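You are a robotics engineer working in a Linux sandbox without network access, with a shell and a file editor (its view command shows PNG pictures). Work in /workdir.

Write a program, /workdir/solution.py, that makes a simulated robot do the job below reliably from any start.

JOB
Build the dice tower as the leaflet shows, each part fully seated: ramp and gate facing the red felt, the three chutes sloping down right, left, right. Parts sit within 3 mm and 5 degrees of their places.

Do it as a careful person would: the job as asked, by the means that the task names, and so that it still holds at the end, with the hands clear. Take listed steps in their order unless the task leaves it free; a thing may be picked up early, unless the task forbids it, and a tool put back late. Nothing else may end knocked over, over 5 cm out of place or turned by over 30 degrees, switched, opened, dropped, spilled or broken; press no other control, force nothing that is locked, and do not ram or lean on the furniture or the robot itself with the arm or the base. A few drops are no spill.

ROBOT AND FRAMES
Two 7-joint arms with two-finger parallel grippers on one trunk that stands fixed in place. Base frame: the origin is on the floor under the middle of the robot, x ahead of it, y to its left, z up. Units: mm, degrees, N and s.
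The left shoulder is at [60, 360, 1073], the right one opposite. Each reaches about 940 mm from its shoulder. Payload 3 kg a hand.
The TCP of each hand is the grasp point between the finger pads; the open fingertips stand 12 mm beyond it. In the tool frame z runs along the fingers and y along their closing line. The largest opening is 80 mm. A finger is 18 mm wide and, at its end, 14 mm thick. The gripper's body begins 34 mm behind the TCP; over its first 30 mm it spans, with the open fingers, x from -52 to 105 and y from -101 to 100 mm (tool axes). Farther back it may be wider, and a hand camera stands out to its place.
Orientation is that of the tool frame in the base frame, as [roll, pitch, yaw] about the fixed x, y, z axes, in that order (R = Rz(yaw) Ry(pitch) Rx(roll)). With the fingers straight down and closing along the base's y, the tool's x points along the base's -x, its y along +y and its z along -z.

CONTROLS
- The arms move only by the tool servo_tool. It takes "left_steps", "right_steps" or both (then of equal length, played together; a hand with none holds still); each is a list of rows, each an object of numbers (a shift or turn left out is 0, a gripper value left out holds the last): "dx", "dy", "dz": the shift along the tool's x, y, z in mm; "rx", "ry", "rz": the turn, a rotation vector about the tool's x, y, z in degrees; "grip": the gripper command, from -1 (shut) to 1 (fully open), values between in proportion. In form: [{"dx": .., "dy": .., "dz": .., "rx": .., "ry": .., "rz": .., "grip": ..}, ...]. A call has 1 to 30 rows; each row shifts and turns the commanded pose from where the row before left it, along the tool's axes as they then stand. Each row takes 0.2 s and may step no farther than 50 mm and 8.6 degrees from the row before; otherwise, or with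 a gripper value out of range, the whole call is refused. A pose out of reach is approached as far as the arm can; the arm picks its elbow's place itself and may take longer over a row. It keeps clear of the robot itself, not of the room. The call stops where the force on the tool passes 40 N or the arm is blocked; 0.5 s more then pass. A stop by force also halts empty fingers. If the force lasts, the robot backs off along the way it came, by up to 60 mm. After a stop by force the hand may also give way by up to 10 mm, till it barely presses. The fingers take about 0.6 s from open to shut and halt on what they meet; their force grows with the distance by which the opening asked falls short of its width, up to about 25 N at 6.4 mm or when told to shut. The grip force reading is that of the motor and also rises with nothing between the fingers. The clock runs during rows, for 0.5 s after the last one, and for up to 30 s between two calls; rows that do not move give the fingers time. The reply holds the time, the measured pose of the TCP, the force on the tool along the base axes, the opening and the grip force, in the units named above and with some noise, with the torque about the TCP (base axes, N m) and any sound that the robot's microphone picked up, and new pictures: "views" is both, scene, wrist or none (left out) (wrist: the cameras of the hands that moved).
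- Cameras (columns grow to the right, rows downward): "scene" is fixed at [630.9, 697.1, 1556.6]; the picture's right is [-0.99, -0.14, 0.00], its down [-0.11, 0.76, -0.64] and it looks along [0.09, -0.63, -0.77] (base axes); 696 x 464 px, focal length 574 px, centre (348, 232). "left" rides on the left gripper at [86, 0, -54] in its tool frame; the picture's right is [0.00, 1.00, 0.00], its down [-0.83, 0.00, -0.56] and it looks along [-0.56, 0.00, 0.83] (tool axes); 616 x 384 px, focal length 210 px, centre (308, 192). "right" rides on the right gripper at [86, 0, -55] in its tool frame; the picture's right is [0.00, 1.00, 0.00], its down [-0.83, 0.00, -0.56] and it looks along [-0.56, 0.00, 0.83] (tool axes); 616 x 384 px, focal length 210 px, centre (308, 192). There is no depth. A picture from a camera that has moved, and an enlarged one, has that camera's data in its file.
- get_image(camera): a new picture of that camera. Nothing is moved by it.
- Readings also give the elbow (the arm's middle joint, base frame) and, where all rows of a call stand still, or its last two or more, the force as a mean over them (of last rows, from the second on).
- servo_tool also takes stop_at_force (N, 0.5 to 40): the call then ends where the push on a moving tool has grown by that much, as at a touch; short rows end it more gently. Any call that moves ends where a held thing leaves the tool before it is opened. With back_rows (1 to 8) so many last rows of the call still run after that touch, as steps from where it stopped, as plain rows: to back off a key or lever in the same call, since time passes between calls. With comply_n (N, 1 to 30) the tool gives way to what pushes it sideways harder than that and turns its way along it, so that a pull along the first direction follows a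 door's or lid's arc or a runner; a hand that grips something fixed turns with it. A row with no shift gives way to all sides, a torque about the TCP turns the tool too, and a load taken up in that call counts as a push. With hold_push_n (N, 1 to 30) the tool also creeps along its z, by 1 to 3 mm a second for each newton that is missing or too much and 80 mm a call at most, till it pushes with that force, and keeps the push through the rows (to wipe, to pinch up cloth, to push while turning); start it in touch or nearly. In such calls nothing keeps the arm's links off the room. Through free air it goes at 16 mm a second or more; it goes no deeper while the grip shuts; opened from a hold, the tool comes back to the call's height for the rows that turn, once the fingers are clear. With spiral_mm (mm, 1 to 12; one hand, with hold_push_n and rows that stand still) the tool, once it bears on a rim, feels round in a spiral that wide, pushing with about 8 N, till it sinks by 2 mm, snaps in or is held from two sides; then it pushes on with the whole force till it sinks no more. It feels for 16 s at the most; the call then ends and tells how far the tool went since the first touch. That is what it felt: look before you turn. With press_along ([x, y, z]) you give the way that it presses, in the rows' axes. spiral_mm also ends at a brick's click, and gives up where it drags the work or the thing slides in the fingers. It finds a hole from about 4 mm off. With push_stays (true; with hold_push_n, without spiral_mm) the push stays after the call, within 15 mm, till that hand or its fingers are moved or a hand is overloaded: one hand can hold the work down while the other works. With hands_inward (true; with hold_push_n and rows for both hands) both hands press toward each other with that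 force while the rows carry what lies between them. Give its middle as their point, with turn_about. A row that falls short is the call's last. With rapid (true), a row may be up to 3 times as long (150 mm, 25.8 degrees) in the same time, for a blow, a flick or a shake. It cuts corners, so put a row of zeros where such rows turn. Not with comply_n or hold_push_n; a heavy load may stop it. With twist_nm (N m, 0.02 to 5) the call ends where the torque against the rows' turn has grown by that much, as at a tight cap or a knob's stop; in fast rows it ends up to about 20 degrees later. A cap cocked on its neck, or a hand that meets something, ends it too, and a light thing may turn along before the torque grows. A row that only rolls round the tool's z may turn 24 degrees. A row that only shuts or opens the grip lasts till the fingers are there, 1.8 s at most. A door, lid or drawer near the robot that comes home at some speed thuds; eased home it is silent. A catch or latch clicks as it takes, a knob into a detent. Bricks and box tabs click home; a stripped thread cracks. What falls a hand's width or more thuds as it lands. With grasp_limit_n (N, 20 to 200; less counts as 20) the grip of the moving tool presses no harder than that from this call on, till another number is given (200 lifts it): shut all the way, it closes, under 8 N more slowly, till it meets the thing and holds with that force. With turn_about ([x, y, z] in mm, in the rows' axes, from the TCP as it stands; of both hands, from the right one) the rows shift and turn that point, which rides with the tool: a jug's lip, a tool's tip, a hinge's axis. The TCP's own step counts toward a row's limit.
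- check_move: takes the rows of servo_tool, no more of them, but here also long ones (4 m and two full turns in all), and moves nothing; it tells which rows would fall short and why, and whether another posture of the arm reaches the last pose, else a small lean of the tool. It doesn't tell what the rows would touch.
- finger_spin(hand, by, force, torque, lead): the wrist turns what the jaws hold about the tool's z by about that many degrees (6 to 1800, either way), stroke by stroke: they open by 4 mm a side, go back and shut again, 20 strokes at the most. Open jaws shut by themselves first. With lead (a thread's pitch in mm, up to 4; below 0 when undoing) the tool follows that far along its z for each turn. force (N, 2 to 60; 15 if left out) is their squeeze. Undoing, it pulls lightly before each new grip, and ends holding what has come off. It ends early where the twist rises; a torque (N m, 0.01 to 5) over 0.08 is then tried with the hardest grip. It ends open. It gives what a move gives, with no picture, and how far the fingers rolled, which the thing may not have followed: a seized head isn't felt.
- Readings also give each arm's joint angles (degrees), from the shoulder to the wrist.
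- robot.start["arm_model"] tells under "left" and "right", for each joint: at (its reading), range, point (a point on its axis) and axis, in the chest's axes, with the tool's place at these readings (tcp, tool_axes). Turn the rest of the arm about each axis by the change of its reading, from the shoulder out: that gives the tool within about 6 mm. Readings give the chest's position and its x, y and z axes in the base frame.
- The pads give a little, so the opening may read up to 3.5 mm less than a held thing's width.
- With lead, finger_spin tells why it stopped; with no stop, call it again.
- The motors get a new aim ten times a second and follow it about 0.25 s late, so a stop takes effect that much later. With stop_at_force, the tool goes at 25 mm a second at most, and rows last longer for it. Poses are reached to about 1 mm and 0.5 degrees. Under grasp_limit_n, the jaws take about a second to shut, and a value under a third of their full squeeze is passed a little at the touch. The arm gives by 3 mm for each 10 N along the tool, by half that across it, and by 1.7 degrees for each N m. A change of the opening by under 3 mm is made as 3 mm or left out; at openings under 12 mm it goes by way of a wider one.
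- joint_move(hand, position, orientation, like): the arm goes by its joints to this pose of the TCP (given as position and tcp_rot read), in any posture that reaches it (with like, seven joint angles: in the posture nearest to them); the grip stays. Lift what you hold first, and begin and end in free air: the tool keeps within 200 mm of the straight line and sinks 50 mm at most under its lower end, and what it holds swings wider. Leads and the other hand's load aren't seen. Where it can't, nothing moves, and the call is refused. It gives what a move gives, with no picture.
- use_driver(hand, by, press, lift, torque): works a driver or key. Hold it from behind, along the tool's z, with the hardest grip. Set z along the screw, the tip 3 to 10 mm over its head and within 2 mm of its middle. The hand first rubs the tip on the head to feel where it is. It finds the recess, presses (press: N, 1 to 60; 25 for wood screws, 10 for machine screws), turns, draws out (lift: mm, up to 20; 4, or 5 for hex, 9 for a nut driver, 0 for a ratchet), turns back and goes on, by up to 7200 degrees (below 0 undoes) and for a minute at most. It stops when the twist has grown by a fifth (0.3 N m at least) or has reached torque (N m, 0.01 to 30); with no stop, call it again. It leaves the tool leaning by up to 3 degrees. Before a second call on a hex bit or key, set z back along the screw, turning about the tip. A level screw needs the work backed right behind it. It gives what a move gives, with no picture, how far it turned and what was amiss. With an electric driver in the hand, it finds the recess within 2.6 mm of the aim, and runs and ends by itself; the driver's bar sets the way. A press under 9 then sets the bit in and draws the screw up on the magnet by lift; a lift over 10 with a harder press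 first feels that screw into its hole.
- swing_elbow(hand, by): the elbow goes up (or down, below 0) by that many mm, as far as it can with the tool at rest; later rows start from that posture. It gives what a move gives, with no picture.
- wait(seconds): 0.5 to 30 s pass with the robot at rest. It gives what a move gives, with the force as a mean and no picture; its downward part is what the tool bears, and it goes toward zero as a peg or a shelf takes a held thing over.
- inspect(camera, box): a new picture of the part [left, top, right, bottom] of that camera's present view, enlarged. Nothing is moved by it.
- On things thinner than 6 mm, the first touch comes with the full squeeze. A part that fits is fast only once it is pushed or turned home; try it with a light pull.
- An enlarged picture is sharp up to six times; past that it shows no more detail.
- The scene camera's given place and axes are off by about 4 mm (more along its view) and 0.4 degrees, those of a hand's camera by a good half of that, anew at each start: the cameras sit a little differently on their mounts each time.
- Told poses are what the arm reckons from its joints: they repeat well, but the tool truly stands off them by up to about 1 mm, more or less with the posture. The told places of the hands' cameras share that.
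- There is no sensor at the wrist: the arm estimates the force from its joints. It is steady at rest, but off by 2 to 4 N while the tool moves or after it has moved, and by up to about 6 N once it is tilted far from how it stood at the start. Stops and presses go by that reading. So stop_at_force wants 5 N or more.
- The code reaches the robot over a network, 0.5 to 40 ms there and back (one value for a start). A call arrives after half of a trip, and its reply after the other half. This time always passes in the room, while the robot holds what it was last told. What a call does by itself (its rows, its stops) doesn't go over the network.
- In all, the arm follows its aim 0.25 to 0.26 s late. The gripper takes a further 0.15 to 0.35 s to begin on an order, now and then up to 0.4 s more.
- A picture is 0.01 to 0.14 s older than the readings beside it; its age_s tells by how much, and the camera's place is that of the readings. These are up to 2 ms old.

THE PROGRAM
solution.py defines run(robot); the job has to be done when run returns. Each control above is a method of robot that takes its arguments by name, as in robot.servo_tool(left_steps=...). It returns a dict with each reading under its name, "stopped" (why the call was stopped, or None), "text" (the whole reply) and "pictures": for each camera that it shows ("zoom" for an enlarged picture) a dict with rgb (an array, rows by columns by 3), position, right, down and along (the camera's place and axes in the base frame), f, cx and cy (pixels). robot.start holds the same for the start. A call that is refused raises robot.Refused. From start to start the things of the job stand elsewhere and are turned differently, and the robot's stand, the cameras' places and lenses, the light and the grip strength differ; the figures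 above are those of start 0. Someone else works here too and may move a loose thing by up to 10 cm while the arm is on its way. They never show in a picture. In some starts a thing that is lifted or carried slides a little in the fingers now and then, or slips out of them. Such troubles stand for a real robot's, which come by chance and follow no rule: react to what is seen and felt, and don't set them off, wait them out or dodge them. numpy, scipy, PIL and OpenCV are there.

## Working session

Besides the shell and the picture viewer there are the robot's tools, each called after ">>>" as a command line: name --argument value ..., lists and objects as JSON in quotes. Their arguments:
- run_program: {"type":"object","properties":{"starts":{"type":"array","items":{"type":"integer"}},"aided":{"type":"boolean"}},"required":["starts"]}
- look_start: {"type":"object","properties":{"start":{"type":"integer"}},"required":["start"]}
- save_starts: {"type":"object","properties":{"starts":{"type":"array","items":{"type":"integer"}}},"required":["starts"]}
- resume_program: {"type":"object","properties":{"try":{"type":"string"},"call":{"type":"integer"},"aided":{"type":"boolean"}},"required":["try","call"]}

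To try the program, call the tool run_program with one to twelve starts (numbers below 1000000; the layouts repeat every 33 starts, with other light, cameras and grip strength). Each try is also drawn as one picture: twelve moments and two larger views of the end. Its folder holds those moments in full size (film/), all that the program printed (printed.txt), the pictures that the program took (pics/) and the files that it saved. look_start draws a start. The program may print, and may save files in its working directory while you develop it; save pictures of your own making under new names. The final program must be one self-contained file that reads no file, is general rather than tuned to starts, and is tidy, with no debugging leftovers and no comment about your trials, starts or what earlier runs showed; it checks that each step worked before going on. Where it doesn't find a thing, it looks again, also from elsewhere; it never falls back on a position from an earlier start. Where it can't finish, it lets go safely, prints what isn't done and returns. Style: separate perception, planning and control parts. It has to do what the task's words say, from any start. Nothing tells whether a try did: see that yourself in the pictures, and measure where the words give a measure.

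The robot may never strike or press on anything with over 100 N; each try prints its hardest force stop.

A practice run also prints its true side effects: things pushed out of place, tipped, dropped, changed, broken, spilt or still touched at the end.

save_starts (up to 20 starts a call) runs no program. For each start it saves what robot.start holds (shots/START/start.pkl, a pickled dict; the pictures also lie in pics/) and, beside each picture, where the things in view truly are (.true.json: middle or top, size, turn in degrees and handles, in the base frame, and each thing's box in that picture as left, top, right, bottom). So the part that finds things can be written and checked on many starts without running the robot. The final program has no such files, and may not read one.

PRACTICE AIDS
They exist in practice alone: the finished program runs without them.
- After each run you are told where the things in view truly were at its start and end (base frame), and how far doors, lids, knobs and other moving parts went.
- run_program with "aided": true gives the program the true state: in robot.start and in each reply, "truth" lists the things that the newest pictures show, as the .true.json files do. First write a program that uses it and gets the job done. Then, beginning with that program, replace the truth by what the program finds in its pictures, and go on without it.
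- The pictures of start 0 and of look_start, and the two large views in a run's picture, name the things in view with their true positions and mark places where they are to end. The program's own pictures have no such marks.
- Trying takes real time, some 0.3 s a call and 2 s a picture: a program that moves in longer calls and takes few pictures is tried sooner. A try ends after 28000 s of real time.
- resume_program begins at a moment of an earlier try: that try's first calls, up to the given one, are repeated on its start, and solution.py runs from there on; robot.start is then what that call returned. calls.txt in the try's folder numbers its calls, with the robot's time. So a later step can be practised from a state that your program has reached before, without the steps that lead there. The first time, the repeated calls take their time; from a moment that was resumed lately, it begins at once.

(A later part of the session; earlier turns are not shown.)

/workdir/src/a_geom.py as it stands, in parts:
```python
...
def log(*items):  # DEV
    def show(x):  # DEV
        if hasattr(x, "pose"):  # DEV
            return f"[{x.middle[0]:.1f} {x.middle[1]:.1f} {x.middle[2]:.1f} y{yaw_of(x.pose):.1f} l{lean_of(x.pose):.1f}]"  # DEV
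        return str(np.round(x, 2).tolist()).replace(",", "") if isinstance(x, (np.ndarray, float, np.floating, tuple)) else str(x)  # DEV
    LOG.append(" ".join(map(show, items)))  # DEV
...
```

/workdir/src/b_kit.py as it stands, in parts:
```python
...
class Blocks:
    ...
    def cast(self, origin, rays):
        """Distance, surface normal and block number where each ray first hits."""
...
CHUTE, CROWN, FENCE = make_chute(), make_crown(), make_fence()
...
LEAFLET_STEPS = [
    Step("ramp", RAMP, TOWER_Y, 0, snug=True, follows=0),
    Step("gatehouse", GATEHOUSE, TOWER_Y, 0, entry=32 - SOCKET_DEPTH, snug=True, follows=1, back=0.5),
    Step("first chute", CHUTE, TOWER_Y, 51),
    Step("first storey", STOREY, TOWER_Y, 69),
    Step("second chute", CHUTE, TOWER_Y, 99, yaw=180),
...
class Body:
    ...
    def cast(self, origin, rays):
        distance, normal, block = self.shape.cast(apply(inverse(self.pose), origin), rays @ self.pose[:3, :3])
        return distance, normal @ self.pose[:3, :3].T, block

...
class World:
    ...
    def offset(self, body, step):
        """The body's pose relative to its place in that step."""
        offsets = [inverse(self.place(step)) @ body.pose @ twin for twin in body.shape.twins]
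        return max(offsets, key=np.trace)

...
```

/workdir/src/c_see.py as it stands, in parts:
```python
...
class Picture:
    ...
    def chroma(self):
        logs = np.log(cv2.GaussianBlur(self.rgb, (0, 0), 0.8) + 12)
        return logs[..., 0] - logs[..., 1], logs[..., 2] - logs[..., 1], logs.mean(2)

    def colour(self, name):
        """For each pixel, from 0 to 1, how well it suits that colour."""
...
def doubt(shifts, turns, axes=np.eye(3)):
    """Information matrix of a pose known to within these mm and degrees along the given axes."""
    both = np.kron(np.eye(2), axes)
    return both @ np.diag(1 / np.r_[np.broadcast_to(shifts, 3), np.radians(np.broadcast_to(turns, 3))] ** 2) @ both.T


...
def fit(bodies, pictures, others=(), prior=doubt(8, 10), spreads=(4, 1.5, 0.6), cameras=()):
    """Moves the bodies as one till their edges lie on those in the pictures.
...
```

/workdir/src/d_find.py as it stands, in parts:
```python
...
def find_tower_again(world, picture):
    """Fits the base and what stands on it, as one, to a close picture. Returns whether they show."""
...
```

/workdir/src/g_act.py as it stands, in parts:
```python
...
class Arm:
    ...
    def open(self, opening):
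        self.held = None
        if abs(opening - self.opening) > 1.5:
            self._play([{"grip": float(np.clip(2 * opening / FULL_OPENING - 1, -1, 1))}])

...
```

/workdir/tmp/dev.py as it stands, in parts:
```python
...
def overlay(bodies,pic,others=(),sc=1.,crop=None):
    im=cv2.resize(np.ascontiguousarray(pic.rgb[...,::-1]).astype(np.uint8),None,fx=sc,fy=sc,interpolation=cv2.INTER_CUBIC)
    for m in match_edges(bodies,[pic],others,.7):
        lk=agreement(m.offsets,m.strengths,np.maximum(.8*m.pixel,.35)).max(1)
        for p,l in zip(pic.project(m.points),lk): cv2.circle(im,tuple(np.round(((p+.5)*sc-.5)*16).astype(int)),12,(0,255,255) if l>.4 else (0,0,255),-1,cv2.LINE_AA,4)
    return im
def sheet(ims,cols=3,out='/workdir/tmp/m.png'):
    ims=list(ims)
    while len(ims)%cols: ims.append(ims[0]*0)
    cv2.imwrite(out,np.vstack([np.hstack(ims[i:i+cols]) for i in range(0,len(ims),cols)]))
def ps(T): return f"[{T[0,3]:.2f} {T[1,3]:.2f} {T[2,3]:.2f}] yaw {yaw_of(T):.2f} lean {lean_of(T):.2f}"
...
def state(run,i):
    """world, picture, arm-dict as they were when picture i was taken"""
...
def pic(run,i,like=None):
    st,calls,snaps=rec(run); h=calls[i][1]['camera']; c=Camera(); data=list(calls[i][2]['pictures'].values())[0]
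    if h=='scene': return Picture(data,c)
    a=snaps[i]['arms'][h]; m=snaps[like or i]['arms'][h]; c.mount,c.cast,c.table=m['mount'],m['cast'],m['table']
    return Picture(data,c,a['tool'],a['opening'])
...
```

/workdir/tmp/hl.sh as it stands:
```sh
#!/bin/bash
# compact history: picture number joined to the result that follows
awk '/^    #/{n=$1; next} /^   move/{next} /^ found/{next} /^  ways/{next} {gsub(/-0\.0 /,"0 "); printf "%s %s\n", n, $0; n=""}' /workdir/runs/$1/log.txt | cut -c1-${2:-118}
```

>>> run_program --starts '[35,37,38,39,40,41,42,43]'

```text
start 35: the program ran to its end; ended at 520 s after 319 calls; force stops 0; side effects: none; picture: runs/015_start35/film.png
truly, at the start (base frame, mm): dice tower base middle [729.0, 79.0, 760.0], turned -85.0 degrees; dice ramp middle [586.0, 144.0, 765.0], turned -168.0 degrees; gatehouse middle [781.0, -230.0, 773.0], turned 42.0 degrees; dice chute middle [665.0, 181.0, 761.0], turned 18.0 degrees; tower storey middle [819.0, 198.0, 767.0], turned -78.0 degrees; dice chute middle [826.0, -126.0, 761.0], turned -153.0 degrees; tower storey middle [762.0, 288.0, 767.0], turned -90.0 degrees; dice chute middle [608.0, -92.0, 761.0], turned 166.0 degrees; tower crown middle [735.0, -43.0, 762.0], turned 87.0 degrees; dice fence middle [839.0, 303.0, 763.0], turned -96.0 degrees; dice tower work board middle [732.0, 79.0, 744.0], turned -85.0 degrees
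truly, at the end (base frame, mm): dice tower base middle [730.0, 79.0, 760.0], turned -85.0 degrees; dice ramp middle [777.0, 83.0, 770.0], turned -85.0 degrees; gatehouse middle [777.0, 83.0, 782.0], turned -85.0 degrees; dice chute middle [777.0, 83.0, 817.0], turned -85.0 degrees; tower storey middle [777.0, 83.0, 889.0], turned 5.0 degrees; dice chute middle [777.0, 82.0, 913.0], turned -85.0 degrees; tower storey middle [777.0, 83.0, 841.0], turned -175.0 degrees; dice chute middle [777.0, 83.0, 865.0], turned 95.0 degrees; tower crown middle [777.0, 82.0, 932.0], turned 5.0 degrees; dice fence middle [657.0, 71.0, 768.0], turned 95.0 degrees
Looking again: the chute has been moved

start 37: the program ran to its end; ended at 391 s after 258 calls; force stops 0; side effects: none; picture: runs/015_start37/film.png
truly, at the start (base frame, mm): dice tower base middle [717.0, 56.0, 760.0], turned -91.0 degrees; dice ramp middle [632.0, 190.0, 765.0], turned -74.0 degrees; gatehouse middle [798.0, -166.0, 777.0], turned -72.0 degrees; dice chute middle [712.0, 232.0, 761.0], turned 172.0 degrees; tower storey middle [846.0, 275.0, 767.0], turned -8.0 degrees; dice chute middle [667.0, -126.0, 761.0], turned 73.0 degrees; tower storey middle [685.0, 322.0, 767.0], turned 113.0 degrees; dice chute middle [583.0, -38.0, 761.0], turned 15.0 degrees; tower crown middle [694.0, -48.0, 762.0], turned 93.0 degrees; dice fence middle [573.0, 79.0, 763.0], turned 133.0 degrees; dice tower work board middle [719.0, 56.0, 744.0], turned -91.0 degrees
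truly, at the end (base frame, mm): dice tower base middle [717.0, 56.0, 760.0], turned -91.0 degrees; dice ramp middle [764.0, 55.0, 770.0], turned -91.0 degrees; gatehouse middle [764.0, 55.0, 782.0], turned -91.0 degrees; dice chute middle [764.0, 55.0, 865.0], turned 89.0 degrees; tower storey middle [763.0, 55.0, 889.0], turned -1.0 degrees; dice chute middle [763.0, 55.0, 913.0], turned -91.0 degrees; tower storey middle [764.0, 55.0, 841.0], turned -1.0 degrees; dice chute middle [764.0, 55.0, 817.0], turned -91.0 degrees; tower crown middle [763.0, 55.0, 932.0], turned 89.0 degrees; dice fence middle [644.0, 57.0, 768.0], turned 89.0 degrees

start 38: the program ran to its end; ended at 400 s after 264 calls; force stops 0; side effects: none; picture: runs/015_start38/film.png
truly, at the start (base frame, mm): dice tower base middle [716.0, 58.0, 760.0], turned -84.0 degrees; dice ramp middle [624.0, 143.0, 765.0], turned 71.0 degrees; gatehouse middle [827.0, -46.0, 777.0], turned -90.0 degrees; dice chute middle [707.0, 168.0, 761.0], turned -89.0 degrees; tower storey middle [585.0, 249.0, 767.0], turned 171.0 degrees; dice chute middle [675.0, -206.0, 761.0], turned 56.0 degrees; tower storey middle [750.0, 301.0, 767.0], turned 111.0 degrees; dice chute middle [562.0, -22.0, 760.0], turned -6.0 degrees; tower crown middle [730.0, -104.0, 762.0], turned 152.0 degrees; dice fence middle [827.0, 312.0, 763.0], turned 141.0 degrees; dice tower work board middle [718.0, 58.0, 744.0], turned -84.0 degrees
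truly, at the end (base frame, mm): dice tower base middle [716.0, 58.0, 760.0], turned -84.0 degrees; dice ramp middle [763.0, 62.0, 770.0], turned -84.0 degrees; gatehouse middle [763.0, 62.0, 782.0], turned -84.0 degrees; dice chute middle [763.0, 62.0, 817.0], turned -84.0 degrees; tower storey middle [763.0, 62.0, 841.0], turned 6.0 degrees; dice chute middle [764.0, 62.0, 913.0], turned -84.0 degrees; tower storey middle [764.0, 62.0, 889.0], turned -174.0 degrees; dice chute middle [764.0, 62.0, 865.0], turned 96.0 degrees; tower crown middle [764.0, 62.0, 932.0], turned 95.0 degrees; dice fence middle [644.0, 50.0, 768.0], turned -84.0 degrees

start 39: the program ran to its end; ended at 389 s after 260 calls; force stops 0; side effects: none; picture: runs/015_start39/film.png
truly, at the start (base frame, mm): dice tower base middle [708.0, 75.0, 760.0], turned -90.0 degrees; dice ramp middle [589.0, 283.0, 765.0], turned 137.0 degrees; gatehouse middle [809.0, -40.0, 777.0], turned -96.0 degrees; dice chute middle [670.0, 200.0, 761.0], turned -50.0 degrees; tower storey middle [674.0, 364.0, 764.0], turned -73.0 degrees; dice chute middle [703.0, -102.0, 761.0], turned -118.0 degrees; tower storey middle [791.0, 304.0, 767.0], turned 59.0 degrees; dice chute middle [613.0, -41.0, 761.0], turned 6.0 degrees; tower crown middle [826.0, -158.0, 762.0], turned -30.0 degrees; dice fence middle [562.0, 121.0, 763.0], turned -142.0 degrees; dice tower work board middle [711.0, 75.0, 744.0], turned -90.0 degrees
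truly, at the end (base frame, mm): dice tower base middle [708.0, 74.0, 760.0], turned -90.0 degrees; dice ramp middle [756.0, 75.0, 770.0], turned -90.0 degrees; gatehouse middle [756.0, 75.0, 782.0], turned -90.0 degrees; dice chute middle [755.0, 74.0, 865.0], turned 90.0 degrees; tower storey middle [755.0, 74.0, 889.0], turned -180.0 degrees; dice chute middle [755.0, 75.0, 913.0], turned -90.0 degrees; tower storey middle [756.0, 74.0, 841.0], turned 0.0 degrees; dice chute middle [756.0, 74.0, 817.0], turned -90.0 degrees; tower crown middle [755.0, 75.0, 932.0], turned 0.0 degrees; dice fence middle [635.0, 74.0, 768.0], turned 90.0 degrees

start 40: the program ran to its end; ended at 474 s after 302 calls; force stops 0; side effects: none; picture: runs/015_start40/film.png
truly, at the start (base frame, mm): dice tower base middle [715.0, 61.0, 760.0], turned -86.0 degrees; dice ramp middle [551.0, 195.0, 765.0], turned -168.0 degrees; gatehouse middle [824.0, -46.0, 777.0], turned -92.0 degrees; dice chute middle [709.0, 170.0, 761.0], turned -91.0 degrees; tower storey middle [807.0, 178.0, 767.0], turned -79.0 degrees; dice chute middle [715.0, -186.0, 761.0], turned 22.0 degrees; tower storey middle [629.0, 171.0, 767.0], turned -8.0 degrees; dice chute middle [624.0, -127.0, 761.0], turned -37.0 degrees; tower crown middle [726.0, -54.0, 762.0], turned -81.0 degrees; dice fence middle [592.0, 326.0, 763.0], turned 52.0 degrees; dice tower work board middle [717.0, 61.0, 744.0], turned -86.0 degrees
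truly, at the end (base frame, mm): dice tower base middle [715.0, 60.0, 760.0], turned -86.0 degrees; dice ramp middle [762.0, 64.0, 770.0], turned -85.0 degrees; gatehouse middle [762.0, 64.0, 782.0], turned -85.0 degrees; dice chute middle [762.0, 64.0, 817.0], turned -85.0 degrees; tower storey middle [761.0, 64.0, 841.0], turned 5.0 degrees; dice chute middle [760.0, 65.0, 913.0], turned -85.0 degrees; tower storey middle [761.0, 64.0, 889.0], turned -175.0 degrees; dice chute middle [761.0, 64.0, 865.0], turned 95.0 degrees; tower crown middle [760.0, 64.0, 932.0], turned -175.0 degrees; dice fence middle [642.0, 55.0, 768.0], turned 94.0 degrees
Looking again: the third chute doesn't show in its place

start 41: the program ran to its end; ended at 401 s after 261 calls; force stops 0; side effects: none; picture: runs/015_start41/film.png
truly, at the start (base frame, mm): dice tower base middle [711.0, 82.0, 760.0], turned -93.0 degrees; dice ramp middle [575.0, 212.0, 765.0], turned 18.0 degrees; gatehouse middle [805.0, -39.0, 777.0], turned -99.0 degrees; dice chute middle [703.0, 206.0, 761.0], turned 112.0 degrees; tower storey middle [759.0, 325.0, 767.0], turned 80.0 degrees; dice chute middle [725.0, -132.0, 761.0], turned -129.0 degrees; tower storey middle [615.0, 372.0, 765.0], turned 88.0 degrees; dice chute middle [568.0, -92.0, 761.0], turned 50.0 degrees; tower crown middle [707.0, -33.0, 762.0], turned -88.0 degrees; dice fence middle [814.0, 327.0, 763.0], turned 79.0 degrees; dice tower work board middle [713.0, 81.0, 744.0], turned -93.0 degrees
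truly, at the end (base frame, mm): dice tower base middle [711.0, 81.0, 760.0], turned -93.0 degrees; dice ramp middle [758.0, 79.0, 770.0], turned -93.0 degrees; gatehouse middle [758.0, 79.0, 782.0], turned -93.0 degrees; dice chute middle [759.0, 78.0, 865.0], turned 87.0 degrees; tower storey middle [759.0, 78.0, 841.0], turned 87.0 degrees; dice chute middle [758.0, 79.0, 913.0], turned -93.0 degrees; tower storey middle [758.0, 78.0, 889.0], turned 87.0 degrees; dice chute middle [759.0, 78.0, 817.0], turned -93.0 degrees; tower crown middle [758.0, 79.0, 932.0], turned -93.0 degrees; dice fence middle [638.0, 86.0, 768.0], turned 87.0 degrees

start 42: the program ran to its end; ended at 430 s after 287 calls; force stops 0; side effects: none; picture: runs/015_start42/film.png
truly, at the start (base frame, mm): dice tower base middle [710.0, 94.0, 760.0], turned -89.0 degrees; dice ramp middle [621.0, 234.0, 765.0], turned 178.0 degrees; gatehouse middle [846.0, -119.0, 777.0], turned 118.0 degrees; dice chute middle [711.0, 204.0, 761.0], turned -94.0 degrees; tower storey middle [809.0, 205.0, 767.0], turned -82.0 degrees; dice chute middle [745.0, -179.0, 761.0], turned 27.0 degrees; tower storey middle [766.0, 320.0, 767.0], turned 20.0 degrees; dice chute middle [549.0, -52.0, 760.0], turned 21.0 degrees; tower crown middle [690.0, -3.0, 762.0], turned 2.0 degrees; dice fence middle [560.0, 232.0, 763.0], turned -76.0 degrees; dice tower work board middle [712.0, 94.0, 744.0], turned -89.0 degrees
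truly, at the end (base frame, mm): dice tower base middle [710.0, 93.0, 760.0], turned -89.0 degrees; dice ramp middle [758.0, 94.0, 770.0], turned -90.0 degrees; gatehouse middle [758.0, 94.0, 782.0], turned -89.0 degrees; dice chute middle [758.0, 93.0, 817.0], turned -89.0 degrees; tower storey middle [758.0, 93.0, 841.0], turned -179.0 degrees; dice chute middle [759.0, 94.0, 913.0], turned -90.0 degrees; tower storey middle [758.0, 94.0, 889.0], turned 91.0 degrees; dice chute middle [758.0, 94.0, 865.0], turned 91.0 degrees; tower crown middle [758.0, 94.0, 932.0], turned 91.0 degrees; dice fence middle [637.0, 93.0, 768.0], turned -89.0 degrees

start 43: the program ran to its end; ended at 632 s after 403 calls; force stops 0; side effects: none; picture: runs/015_start43/film.png
truly, at the start (base frame, mm): dice tower base middle [701.0, 59.0, 760.0], turned -88.0 degrees; dice ramp middle [552.0, 193.0, 765.0], turned 172.0 degrees; gatehouse middle [713.0, -37.0, 777.0], turned -141.0 degrees; dice chute middle [699.0, 169.0, 761.0], turned -93.0 degrees; tower storey middle [797.0, 173.0, 767.0], turned -81.0 degrees; dice chute middle [695.0, -194.0, 761.0], turned 106.0 degrees; tower storey middle [661.0, 254.0, 767.0], turned -139.0 degrees; dice chute middle [573.0, -142.0, 761.0], turned -113.0 degrees; tower crown middle [835.0, -144.0, 762.0], turned 164.0 degrees; dice fence middle [544.0, 274.0, 763.0], turned -67.0 degrees; dice tower work board middle [704.0, 59.0, 744.0], turned -88.0 degrees
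truly, at the end (base frame, mm): dice tower base middle [701.0, 59.0, 760.0], turned -88.0 degrees; dice ramp middle [748.0, 61.0, 770.0], turned -88.0 degrees; gatehouse middle [748.0, 61.0, 782.0], turned -88.0 degrees; dice chute middle [748.0, 61.0, 913.0], turned -88.0 degrees; tower storey middle [748.0, 61.0, 841.0], turned -88.0 degrees; dice chute middle [749.0, 61.0, 865.0], turned 92.0 degrees; tower storey middle [748.0, 61.0, 889.0], turned 92.0 degrees; dice chute middle [748.0, 61.0, 817.0], turned -88.0 degrees; tower crown middle [748.0, 61.0, 932.0], turned -178.0 degrees; dice fence middle [628.0, 56.0, 768.0], turned -88.0 degrees
Looking again: a part slipped out of the fingers
Looking again: a part slipped out of the fingers
Looking again: a part slipped out of the fingers
```

```bash
cd /workdir/tmp; bash hl.sh 015_start40 150 | grep -v "^#[0-9]*   part\|shut\|unwind\|elbow" | sed -n '3,200p' | cut -c1-120
```

```text
 stock 0 9 [714.0 59.8 760.5 y-85.6 l0.1]
 RAMP ramp [550.8 194.9 764.7 y-167.7 l1.8] right final [0.0 13.8 29.29] lean 18 20 yaw 102 -176
#49   in hand 0.89 0.99 1 [0.33 0.1 0.12 0 0.01 0.08]
#52   in hand 0.91 1.0 1 [-0.66 -0.15 0.25 0.0 -0.19 -0.04]
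   tower 0.8 [1.08 0.37 -1.0 -0.01 0.06 0.14]
#54   in hand 0.92 1.0 1 [0.79 0.03 -0.35 0.03 0.19 0.01]
   tower 0.79 [0.0 0.2 -0.12 0.01 0.03 0.13]
   seat [0 0] [-0.96 0.59 5.86] 0.02 0.38
#60   in hand 0.92 1.0 1 [-0.87 -0.03 0.45 0.03 -0.17 -0.04]
   tower 0.79 [-0.5 0.01 -0.16 0.0 0.06 -0.16]
#62   in hand 0.92 1.0 1 [0.72 0.02 -0.5 -0.04 0.11 0.05]
   tower 0.8 [0.43 -0.12 -0.02 -0.01 0.05 0.12]
   seat [0 0] [-0.09 -0.46 0.52] 0.0 0.21
#66   tower 0.76 [-0.61 0.11 -0.37 -0.01 0.1 -0.05]
   placed 0.92 [-0.12 -0.22 0.08] 0.1 0.15
 GATEHOUSE gatehouse [822.8 -46.9 777.6 y-91.6 l0.9] right final [0.0 -1.2 45.29] lean 20 20 yaw 178 -175
#77   in hand 0.77 0.97 1 [0.01 0.07 0.19 0.02 0 0.01]
#80   in hand 0.73 0.97 1 [0.06 -0.23 0.12 0.07 0.1 0.05]
   tower 0.69 [-0.24 0.06 -0.15 0.01 -0.1 -0.04]
#82   in hand 0.77 0.95 1 [-0.03 0.03 0.01 0.03 -0.04 0.03]
   tower 0.64 [0.27 -0.03 0.7 -0.01 0.07 0.27]
   seat [0 0] [0.16 0.3 0.31] 0.14 0.17
#86   tower 0.75 [-0.25 -0.35 -0.46 0.01 0.02 -0.3]
   placed 0.75 [-0.11 0.3 0.39] 0.37 0.2
 FIRST CHUTE chute [708.1 169.7 760.9 y-90.5 l0.2] left final [0.0 -12.0 16.5] lean 0 0 yaw 180 -175
#99   in hand 0.86 0.99 1 [0.5 0.17 -0.55 -0.08 0.11 0.01]
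#102   in hand 0.69 0.99 1 [0.07 0.06 0.03 -0.06 0.04 0.03]
   tower 0.71 [-0.02 0.56 1.11 0.03 -0.1 -0.08]
#104   in hand 0.86 0.99 1 [-0.18 -0.15 -0.11 0.04 -0.19 -0.04]
   tower 0.71 [0.06 0 0.41 0.03 -0.04 -0.03]
   seat [0 0] [0.35 0.07 0.29] 0.49 0.13
#108   tower 0.73 [0.06 -0.04 -0.19 0.02 0.0 -0.03]
   placed 0.85 [0.25 -0.09 0.38] 0.58 0.12
 FIRST STOREY storey [805.8 177.2 766.6 y11.5 l0.7] left final [0.0 -0.61 21.45] lean 10 10 yaw -78 4
#118   in hand 0.64 0.95 1 [0.39 -0.54 0.24 -0.06 0.14 0.01]
#121   in hand 0.74 0.9 1 [0.15 0.03 0.03 -0.04 0.13 -0.01]
   tower 0.75 [-1.02 -0.06 -0.36 0 -0.09 -0.01]
#123   in hand 0.78 0.82 1 [-0.05 -0.03 -0.12 0 -0.12 -0.02]
   tower 0.63 [0.19 -0.09 0.04 -0.01 0.02 0.07]
   seat [0 0] [-0.02 -0.56 0.06] 0.28 0.09
#127   tower 0.85 [-0.19 -0.18 -0.01 0.0 -0.02 -0.31]
   placed 0.76 [-0.1 -0.43 0.24] 0.63 0.1
 SECOND CHUTE chute [622.6 -127.8 760.6 y-37.2 l0.6] left final [0.0 0.0 16.5] lean 1 0 yaw -127 4
#138   in hand 0.66 0.98 1 [0.31 -0.14 0.17 0.07 0.04 0.01]
#141   in hand 0.67 0.85 1 [-0.27 0.07 0.12 -0.05 -0.09 0.04]
   tower 0.73 [0.53 -0.08 0.36 0.01 -0.02 0.06]
#143   in hand 0.72 0.88 1 [0.02 0.0 -0.01 0.05 -0.01 0.01]
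   tower 0.72 [-0.35 -0.12 0.44 0.01 0.07 0.0]
   seat [0 0] [-0.22 0.49 -0.41] 0.84 0.09
#147   tower 0.71 [-0.06 -0.08 -0.23 0 -0.01 0.02]
   placed 0.77 [-0.14 0.56 -0.08] 0.81 0.1
 SECOND STOREY storey [627.8 170.7 766.7 y-97.6 l0.2] left final [0.0 -0.61 21.45] lean 10 10 yaw -8 -176
#157   in hand 0.68 0.91 1 [0.2 -0.28 -0.02 -0.03 -0.04 0.02]
#161   in hand 0.62 0.87 1 [-0.08 -0.05 -0.19 0.15 -0.03 -0.07]
   tower 0.69 [0.9 0.05 0.25 0.02 0.02 0.11]
#163   in hand 0.68 0.93 1 [-0.05 -0.09 -0.14 0.05 -0.07 0.01]
   tower 0.68 [0.02 0.16 0.18 0.02 0.02 -0.1]
   seat [0 0] [-0.33 -1.17 0.18] 0.83 0.32
#167   tower 0.81 [-0.18 -0.09 0.05 0.0 -0.01 -0.1]
   placed 0.69 [-0.11 -0.9 -0.06] 0.84 0.03
 THIRD CHUTE chute [714.6 -186.0 761.3 y22.6 l1.3] right final [0.0 -1.2 16.29] lean 21 20 yaw -67 -176
#179   in hand 0.82 0.97 1 [-0.19 -0.02 -0.36 0.03 -0.13 0.08]
#183   in hand 0.51 0.8 29 [0.41 -0.02 -0.16 0.3 -1.03 -0.25]
   tower 0.58 [0.24 0.05 -0.7 0.0 -0.05 0.24]
#185   in hand 0.61 0.94 1 [-0.22 -0.03 0.06 -0.01 1.1 -0.06]
   tower 0.59 [0.19 0.27 -0.81 0.04 0.08 -0.06]
   seat [0 0] [-0.42 -1.3 -0.75] 0.5 0.19
#189   tower 0.71 [-0.57 0.15 0.11 0 -0.01 0.01]
 TROUBLE the third chute doesn't show in its place
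#223  base [0.55 0.22 0.55]
 stock 7 2 [713.4 59.8 760.3 y-85.4 l0.3]
 CROWN crown [725.0 -54.2 762.2 y-80.6 l0.0] right final [0.0 -1.2 16.29] lean 20 20 yaw 99 5
#236   in hand 0.75 0.99 1 [0.43 -0.47 -0.47 0.09 0.43 -0.09]
#239   in hand 0.79 0.92 1 [-0.21 -0.06 0.32 0.13 0.01 0.03]
   tower 0.48 [-0.56 2.17 -0.4 -0.01 -0.02 0.7]
#241   in hand 0.78 0.92 1 [0.13 0.05 -0.01 0.02 0.01 0.05]
   tower 0.48 [0.27 -0.22 -0.67 0.01 -0.03 -0.21]
   seat [0 0] [0.33 0.82 -0.45] 0.06 0.22
#245   tower 0.46 [0.22 -0.04 -0.04 0.01 0.0 0.2]
   placed 0.74 [0.28 0.98 -0.87] -0.25 0.19
 FENCE fence [591.3 325.3 763.1 y-128.3 l1.0] left final [0.0 0.46 33.47] lean 7 7 yaw -38 5
#258   in hand 0.91 0.98 1 [-0.01 0.1 -0.15 -0.01 0.2 0.01]
#261   in hand 0.84 0.97 1 [-0.02 0.01 -0.1 -0.07 0.12 -0.01]
   tower 0.72 [0.33 -2.09 1.0 -0.03 0.03 -0.9]
#263   in hand 0.84 0.98 1 [0.1 0.04 0.19 -0.02 0.2 0.01]
   tower 0.76 [-0.04 0.21 0.02 -0.01 0.03 -0.02]
   seat [0 0] [-0.73 -0.06 0.15] -0.07 0.47
#267   tower 0.85 [0.0 0.18 0.21 -0.02 -0.04 -0.01]
   placed 0.83 [-0.42 0.1 0.42] -0.04 0.98
#299  base [0.63 0.18 0.63]
 stock 9 0 [713.6 60.3 759.8 y-85.4 l0.3]
 cpu 46
```

```bash
cd /workdir; ls shots | head -3; ls shots/2/pics | head; head -c 700 shots/2/pics/*scene.true.json; echo; cd tmp; for r in 015_start40 015_start42; do grep -B1 "seat \[" ../runs/$r/log.txt | grep -v "^--" | cut -c1-120 | sed 's/\[[-0-9 ]*\]$//' | paste - - | cut -c1-170; done
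```

```text
0
1
10
000_left.json
000_left.png
000_left.true.json
000_right.json
000_right.png
000_right.true.json
000_scene.json
000_scene.png
000_scene.true.json
{"time_s": 0.0, "things": [{"name": "dice tower base", "centre": [729.0, 79.0, 760.0], "size": [74.0, 165.0, 22.0], "yaw": -85.0, "tilt": 0, "foot_top_z": [749.0, 771.0], "box": [346, 257, 391, 294]}, {"name": "dice ramp", "centre": [586.0, 144.0, 765.0], "size": [45.0, 45.0, 32.0], "yaw": -168.0, "tilt": 0, "foot_top_z": [749.0, 781.0], "box": [406, 311, 426, 334]}, {"name": "gatehouse", "centre": [781.0, -230.0, 773.0], "size": [56.0, 56.0, 57.0], "yaw": 42.0, "tilt": 7, "foot_top_z": [740.0, 806.0], "box": [408, 180, 433, 207]}, {"name": "dice chute", "centre": [665.0, 181.0, 761.0], "size": [56.0, 56.0, 24.0], "yaw": 18.0, "tilt": 0, "foot_top_z": [749.0, 773.0], "box": [366, 304, 376, 3
   move r 12 [0.65 0.87 6.6 0.28 0.26 0.02] stopped in row 10 (right hand): the force on the tool changed by as much as 	  seat [0 0] [-0.96 0.59 5.86] 0.02 0.38
   move r 10 [-0.37 0.11 1.27 -0.1 0.19 0.0]  [0.9 -2.5 1.0] 44.2 	  seat [0 0] [-0.09 -0.46 0.52] 0.0 0.21
   move r 23 [-0.04 -0.18 1.11 -0.13 -0.12 0.04]  [0.2 -0.8 -1.7] 55.6 	  seat [0 0] [0.16 0.3 0.31] 0.14 0.17
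   move l 11 [-0.12 -0.51 1.07 0.07 -0.1 0.23]  [0.7 -1.0 2.6] 55.4 	  seat [0 0] [0.35 0.07 0.29] 0.49 0.13
   move l 10 [-0.51 0.12 0.86 0.09 -0.01 -0.13]  [0.7 -1.4 2.7] 55.4 	  seat [0 0] [-0.02 -0.56 0.06] 0.28 0.09
   move l 10 [-0.19 -0.29 0.39 -0.05 -0.07 0.4]  [0.8 -0.5 1.6] 55.4 	  seat [0 0] [-0.22 0.49 -0.41] 0.84 0.09
   move l 11 [-0.7 0.4 0.98 -0.11 0.3 0.27]  [0.5 -0.3 0.6] 55.4 	  seat [0 0] [-0.33 -1.17 0.18] 0.83 0.32
   move r 12 [-0.74 0.33 0.05 -0.12 -0.15 -0.09]  [-0.6 -2.5 0.1] 55.4 	  seat [0 0] [-0.42 -1.3 -0.75] 0.5 0.19
   move r 11 [0.63 -0.28 0.36 -0.16 0.15 0.15]  [-0.7 -4.3 -0.6] 55.6 	  seat [0 0] [0.33 0.82 -0.45] 0.06 0.22
   move l 18 [0.16 0.74 0.95 -0.04 0.47 -0.07]  [-1.1 0.0 4.7] 57.2 	  seat [0 0] [-0.73 -0.06 0.15] -0.07 0.47
   move l 11 [0.25 -0.17 1.14 0.04 0.19 -0.01]  [0.4 -0.8 2.8] 44.5 	  seat [0 0] [0.16 0.18 0.38] -0.01 0.2
   move l 24 [-0.55 0.1 1.48 -0.18 0.24 -0.02] stopped in row 23 (left hand): the force on the tool changed by as much a	  seat [0 0] [0.23 0.08 0.68] -0.14 0.3
   move l 11 [0.15 -0.23 1.17 0.02 -0.18 0.32]  [-1.0 0.1 4.2] 55.4 	  seat [0 0] [0.34 0.15 0.37] 0.24 0.18
   move l 12 [0.03 -0.19 0.63 0.0 0.09 0.03]  [0.1 -0.9 2.7] 55.5 	  seat [0 0] [0.34 0.2 -0.17] 0.13 0.09
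   move l 11 [0.38 0.89 0.6 -0.45 -0.17 0.09]  [0.4 0.1 0.9] 55.4 	  seat [0 0] [0.61 -0.63 -0.19] 0.25 0.48
   move l 11 [-0.22 0.12 0.85 -0.29 -0.12 -0.35]  [0.5 -1.2 -0.3] 55.5 	  seat [0 0] [-0.01 0.2 0.06] -0.2 0.32
   move r 12 [0.57 0.13 0.61 0.19 0.24 0.03]  [1.1 -0.4 2.2] 55.4 	  seat [0 0] [-0.35 0.8 -0.2] 0.13 0.3
   move l 10 [0.1 0.21 0.83 0.04 -0.01 -0.03]  [-0.4 -0.4 2.0] 55.7 	  seat [0 0] [-0.39 0.6 0.03] 0.08 0.04
   move r 18 [-0.24 -0.18 0.67 0.05 0.2 0.28]  [2.6 -0.3 4.6] 57.3 	  seat [0 0] [0.15 -0.37 -0.13] 0.28 0.21
```

```bash
cd /workdir/tmp; cat dev.py u2.py; python3 u2.py 015_start40:183:held 015_start40:185:all 015_start40:189:all 015_start40:241:all
```

```text
import sys,glob,pickle,time
sys.path.insert(0,'/workdir/src')
from c_see import *
def overlay(bodies,pic,others=(),sc=1.,crop=None):
    im=cv2.resize(np.ascontiguousarray(pic.rgb[...,::-1]).astype(np.uint8),None,fx=sc,fy=sc,interpolation=cv2.INTER_CUBIC)
    for m in match_edges(bodies,[pic],others,.7):
        lk=agreement(m.offsets,m.strengths,np.maximum(.8*m.pixel,.35)).max(1)
        for p,l in zip(pic.project(m.points),lk): cv2.circle(im,tuple(np.round(((p+.5)*sc-.5)*16).astype(int)),12,(0,255,255) if l>.4 else (0,0,255),-1,cv2.LINE_AA,4)
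    return im
def sheet(ims,cols=3,out='/workdir/tmp/m.png'):
    ims=list(ims)
    while len(ims)%cols: ims.append(ims[0]*0)
    cv2.imwrite(out,np.vstack([np.hstack(ims[i:i+cols]) for i in range(0,len(ims),cols)]))
def ps(T): return f"[{T[0,3]:.2f} {T[1,3]:.2f} {T[2,3]:.2f}] yaw {yaw_of(T):.2f} lean {lean_of(T):.2f}"
def load(i):
    d=pickle.load(open(sorted(glob.glob(f'/workdir/runs/*_start{i}/survey.pkl'))[-1],'rb'))
    cams={c:Camera() for c in ('left','right','scene')}
    d['P0']=[Picture(d['start']['pictures'][c],cams[c]) for c in cams]
    d['wide']=[Picture(p,cams[p['hand']],p['tool'],80) for p in d['pics'] if p['tag']=='wide']
    d['zoom']=[Picture(p,cams[p['hand']],p['tool'],80) for p in d['pics'] if p['tag']=='base']
    d['cams']=cams
    return d
def crop(p,point,half=50,out=220,img=None):
    u=p.project(point); q=apply(inverse(p.pose),point); h=half*p.focal/q[2]
    M=np.array([[out/2/h,0,out/2-u[0]*out/2/h],[0,out/2/h,out/2-u[1]*out/2/h]])
    return cv2.warpAffine((p.rgb[...,::-1] if img is None else img).astype(np.uint8),M,(out,out),flags=cv2.INTER_CUBIC)

_cache={}
def rec(run):
    if run not in _cache:
        _cache.clear(); _cache[run]=pickle.load(open(glob.glob(f'/workdir/runs/{run}/calls.pkl')[0],'rb'))
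    return _cache[run]
SH={s.name:s for s in (BASE,BOARD,RAMP,GATEHOUSE,CHUTE,STOREY,CROWN,FENCE)}
def state(run,i):
    """world, picture, arm-dict as they were when picture i was taken"""
    st,calls,snaps=rec(run); s=snaps[i]
    def b(x):
        if x is None: return None
        y=Body(SH[x[0]] if isinstance(x[0],str) else Blocks(x[0]),x[1].copy()); y.lead=x[2]; return y
    w=World(b(s['board'])); w.base=b(s['base']); w.leaflet=b(s['leaflet']); w.built=[b(x) for x in s['built']]; w.loose=[b(x) for x in s['loose']]
    a=s['arms'].get(calls[i][1]['camera'])
    if a: a=dict(a,held=None if a['held'] is None else w.loose[a['held']])
    return w,pic(run,i),a
def pic(run,i,like=None):
    st,calls,snaps=rec(run); h=calls[i][1]['camera']; c=Camera(); data=list(calls[i][2]['pictures'].values())[0]
    if h=='scene': return Picture(data,c)
    a=snaps[i]['arms'][h]; m=snaps[like or i]['arms'][h]; c.mount,c.cast,c.table=m['mount'],m['cast'],m['table']
    return Picture(data,c,a['tool'],a['opening'])
def unpack(d):
    c=Camera(); c.mount,c.cast,c.table=d['mount'],d['cast'],d['table']
    return Body(SH[d['name']],d['pose'].copy()),Picture(d['data'],c,d['tool'],d['opening']),[Body(SH[n],p) for n,p in d['tower']]
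from dev import *
from d_find import *
import sys
# usage: run:idx:what ...   what in held,tower,loose,all
ims=[]
for arg in sys.argv[1:]:
    run,i,what=(arg.split(':')+['all'])[:3]
    w,p,a=state(run,int(i))
    bodies={'held':[a['held']] if a and a['held'] else [],'tower':w.tower,'loose':w.loose,'all':w.kit,'none':[]}[what]
    im=overlay(bodies,p,w.kit,1.) if bodies else p.rgb[...,::-1].astype(np.uint8).copy()
    im=cv2.resize(im,(616,384)); cv2.putText(im,arg,(5,15),0,.5,(255,255,255),1); ims.append(im)
sheet(ims,2 if len(ims)<=4 else 3)
```

View /workdir/tmp/m.png

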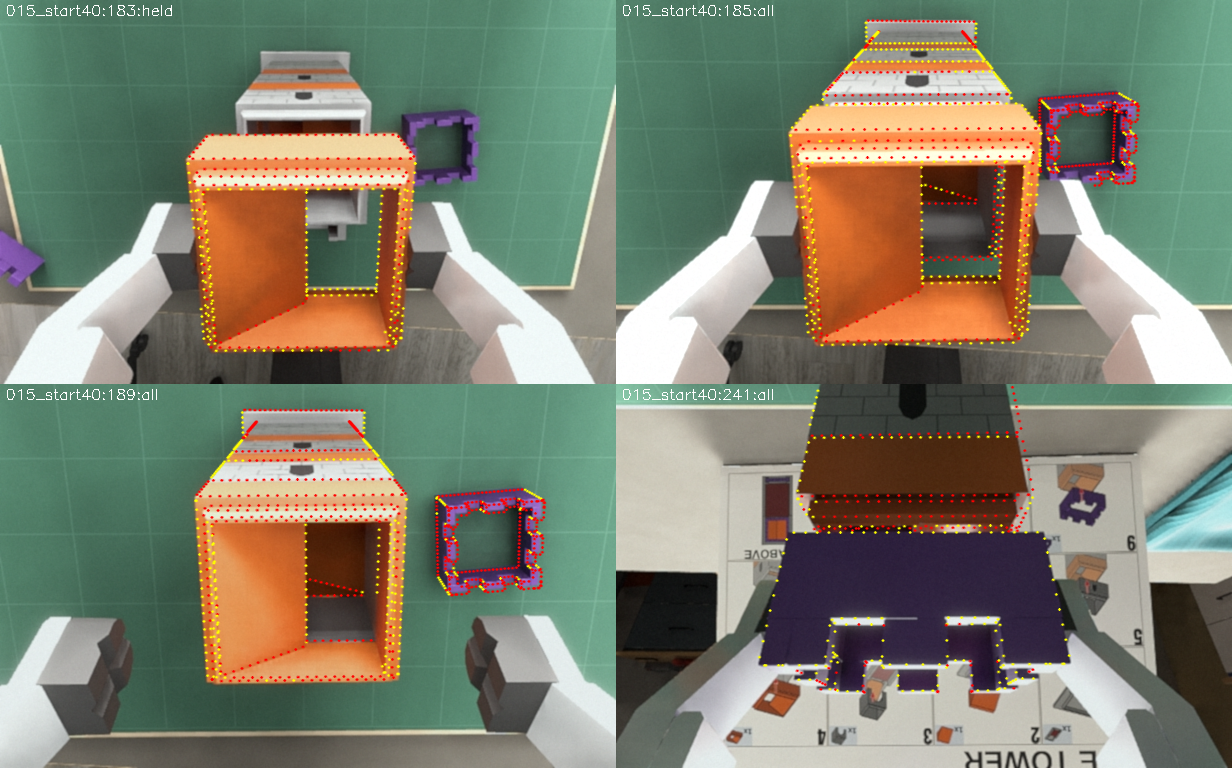

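```bash
cd /workdir/tmp; cat > v1.py <<'EOF'
import glob,re,numpy as np
rows=[]
for f in sorted(glob.glob('/workdir/runs/01[45]_*/log.txt')):
    L=open(f).read().split('\n')
    for i,l in enumerate(L):
        if l.startswith('  seat'):
            mv=[x for x in L[max(i-12,0):i] if x.startswith('   move')][-3:]
            e=[np.array(re.search(r'\[(.*?)\]',m).group(1).split(),float) for m in mv]
            if len(e)==3: rows.append(e)
R=np.array(rows); print(R.shape)
print('rms',R.std(0).round(2)); print('mean',R.mean(0).round(2))
for a in (0,1):
  print([round(np.corrcoef(R[:,a,k],R[:,2,k])[0,1],2) for k in range(6)])
print(np.percentile(np.hypot(R[:,2,0],R[:,2,1]),[50,90,100]))
for r in R[5:25]: print(r[1,:3],r[2,:3])
EOF
python3 v1.py; python3 - <<'EOF'
import sys; sys.path.insert(0,'/workdir/tmp')
from dev import *
p=pic('015_start40',185); print(p.rgb.shape,p.camera.cast)
for uv in ((300,118),(300,140),(300,156),(260,220),(300,90),(100,300),(300,60)):
    r,b,_=p.chroma(); print(uv,p.rgb[uv[1],uv[0]],(r[uv[1],uv[0]]-p.camera.cast[0]).round(2),(b[uv[1],uv[0]]-p.camera.cast[1]).round(2),p.colour('orange')[uv[1],uv[0]].round(2))
EOF
```

```text
(120, 3, 6)
rms [[0.58 0.48 0.53 0.19 0.17 0.22]
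 [0.39 0.4  0.39 0.17 0.17 0.21]
 [0.39 0.36 2.41 0.14 0.16 0.2 ]]
mean [[ 0.01 -0.01  0.03 -0.02 -0.03  0.01]
 [ 0.05 -0.    0.06  0.02 -0.01  0.  ]
 [ 0.06  0.01  1.16 -0.02  0.02 -0.03]]
[np.float64(0.06), np.float64(-0.06), np.float64(-0.06), np.float64(-0.16), np.float64(-0.04), np.float64(-0.26)]
[np.float64(-0.45), np.float64(-0.3), np.float64(0.03), np.float64(-0.45), np.float64(-0.34), np.float64(-0.26)]
[0.40500695 0.79344303 1.65157501]
[ 0.29  0.25 -0.07] [0.04 0.2  0.94]
[ 0.11 -0.55 -0.14] [ 0.52 -0.4   0.62]
[0.1  0.22 0.52] [-0.03 -0.53  0.61]
[-0.48  0.59  0.04] [0.26 0.09 0.79]
[-0.26  0.08 -0.27] [ 0.3  -0.05  1.08]
[ 0.13 -0.06  0.25] [ 0.42 -0.15 25.83]
[-0.27  0.03  0.4 ] [-0.15 -0.3   0.74]
[ 0.21  0.11 -0.16] [-0.12 -0.14  0.95]
[ 0.28  0.21 -0.39] [0.08 0.08 0.98]
[-0.42  0.09  0.24] [0.28 0.4  0.42]
[-0.99  0.23  0.6 ] [ 0.7  -0.34  0.53]
[0.46 0.05 0.24] [-0.16 -0.01  0.39]
[-0.71 -0.47 -0.35] [-0.06  0.27  0.75]
[-0.01 -0.1   0.28] [ 0.15 -0.59  0.6 ]
[ 0.   -0.21  0.42] [ 0.21 -0.07  1.22]
[ 0.14  0.73 -0.41] [-0.5  -0.6   1.58]
[ 0.03 -0.5  -0.14] [ 0.69 -0.11  0.87]
[ 0.27 -0.3   0.52] [ 0.09 -0.01  0.44]
[-0.08 -0.35  0.42] [-0.26  0.24  0.75]
[-0.2  -0.48  0.55] [ 0.37 -0.29  0.52]
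(384, 616, 3) [ 0.00495708 -0.00995838]
(300, 118) [255. 204. 139.] 0.21 -0.35 0.97
(300, 140) [253. 139.  73.] 0.55 -0.56 1.0
(300, 156) [255. 255. 229.] -0.01 -0.09 0.0
(260, 220) [178.  83.  32.] 0.68 -0.74 1.0
(300, 90) [236. 239. 235.] -0.02 -0.0 0.0
(100, 300) [208. 199. 194.] 0.04 -0.01 0.0
(300, 60) [176. 145. 130.] 0.19 -0.11 0.05
```

```bash
cd /workdir/tmp; grep -n "snug" ../src/*.py | cut -c1-80; cat > v2.py <<'EOF'
from dev import *
from d_find import *
w,p,a=state('015_start40',189)
body=[b for b in w.loose if b.shape is CHUTE][0]; step=LEAFLET_STEPS[6]
print(ps(w.base.pose), ps(w.offset(body,step)))
find_tower_again(w,p); print(ps(w.base.pose), ps(w.offset(body,step)))
b0=body.pose
ims=[]
for pr,sp in ((doubt(2,2.5),(3,1,.4)),(doubt((2,2,1),(1,1,2.5)),(2,1,.4))):
    body.pose=b0
    print(fit([body],[p],w.kit,pr,sp), ps(w.offset(body,step)))
    ims.append(overlay([body],p,w.kit,2)[100:700,300:900])
sheet(ims,2)
EOF
python3 v2.py
```

```text
../src/b_kit.py:203:    entry: how deep it slides in. snug: whether it has under
../src/b_kit.py:207:    def __init__(self, label, shape, y, z, entry=LIP_HEIGHT,
../src/b_kit.py:209:        self.snug, self.follows, self.back = snug, follows, 
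../src/b_kit.py:214:    Step("ramp", RAMP, TOWER_Y, 0, snug=True, follows=0),
../src/b_kit.py:215:    Step("gatehouse", GATEHOUSE, TOWER_Y, 0, entry=32 - SOCK
../src/b_kit.py:222:    Step("fence", FENCE, SLOT_Y, 0, entry=SLOT_TOP - FLOOR, 
[714.45 60.81 748.46] yaw -85.69 lean 0.13 [-0.42 -1.30 -0.75] yaw 0.50 lean 0.19
[713.91 60.95 748.56] yaw -85.68 lean 0.12 [-0.23 -0.75 -0.86] yaw 0.49 lean 0.18
0.4453705929863756 [-0.29 -0.92 0.02] yaw 0.67 lean 0.32
0.44531048677187546 [-0.30 -0.98 -0.06] yaw 0.67 lean 0.27
```

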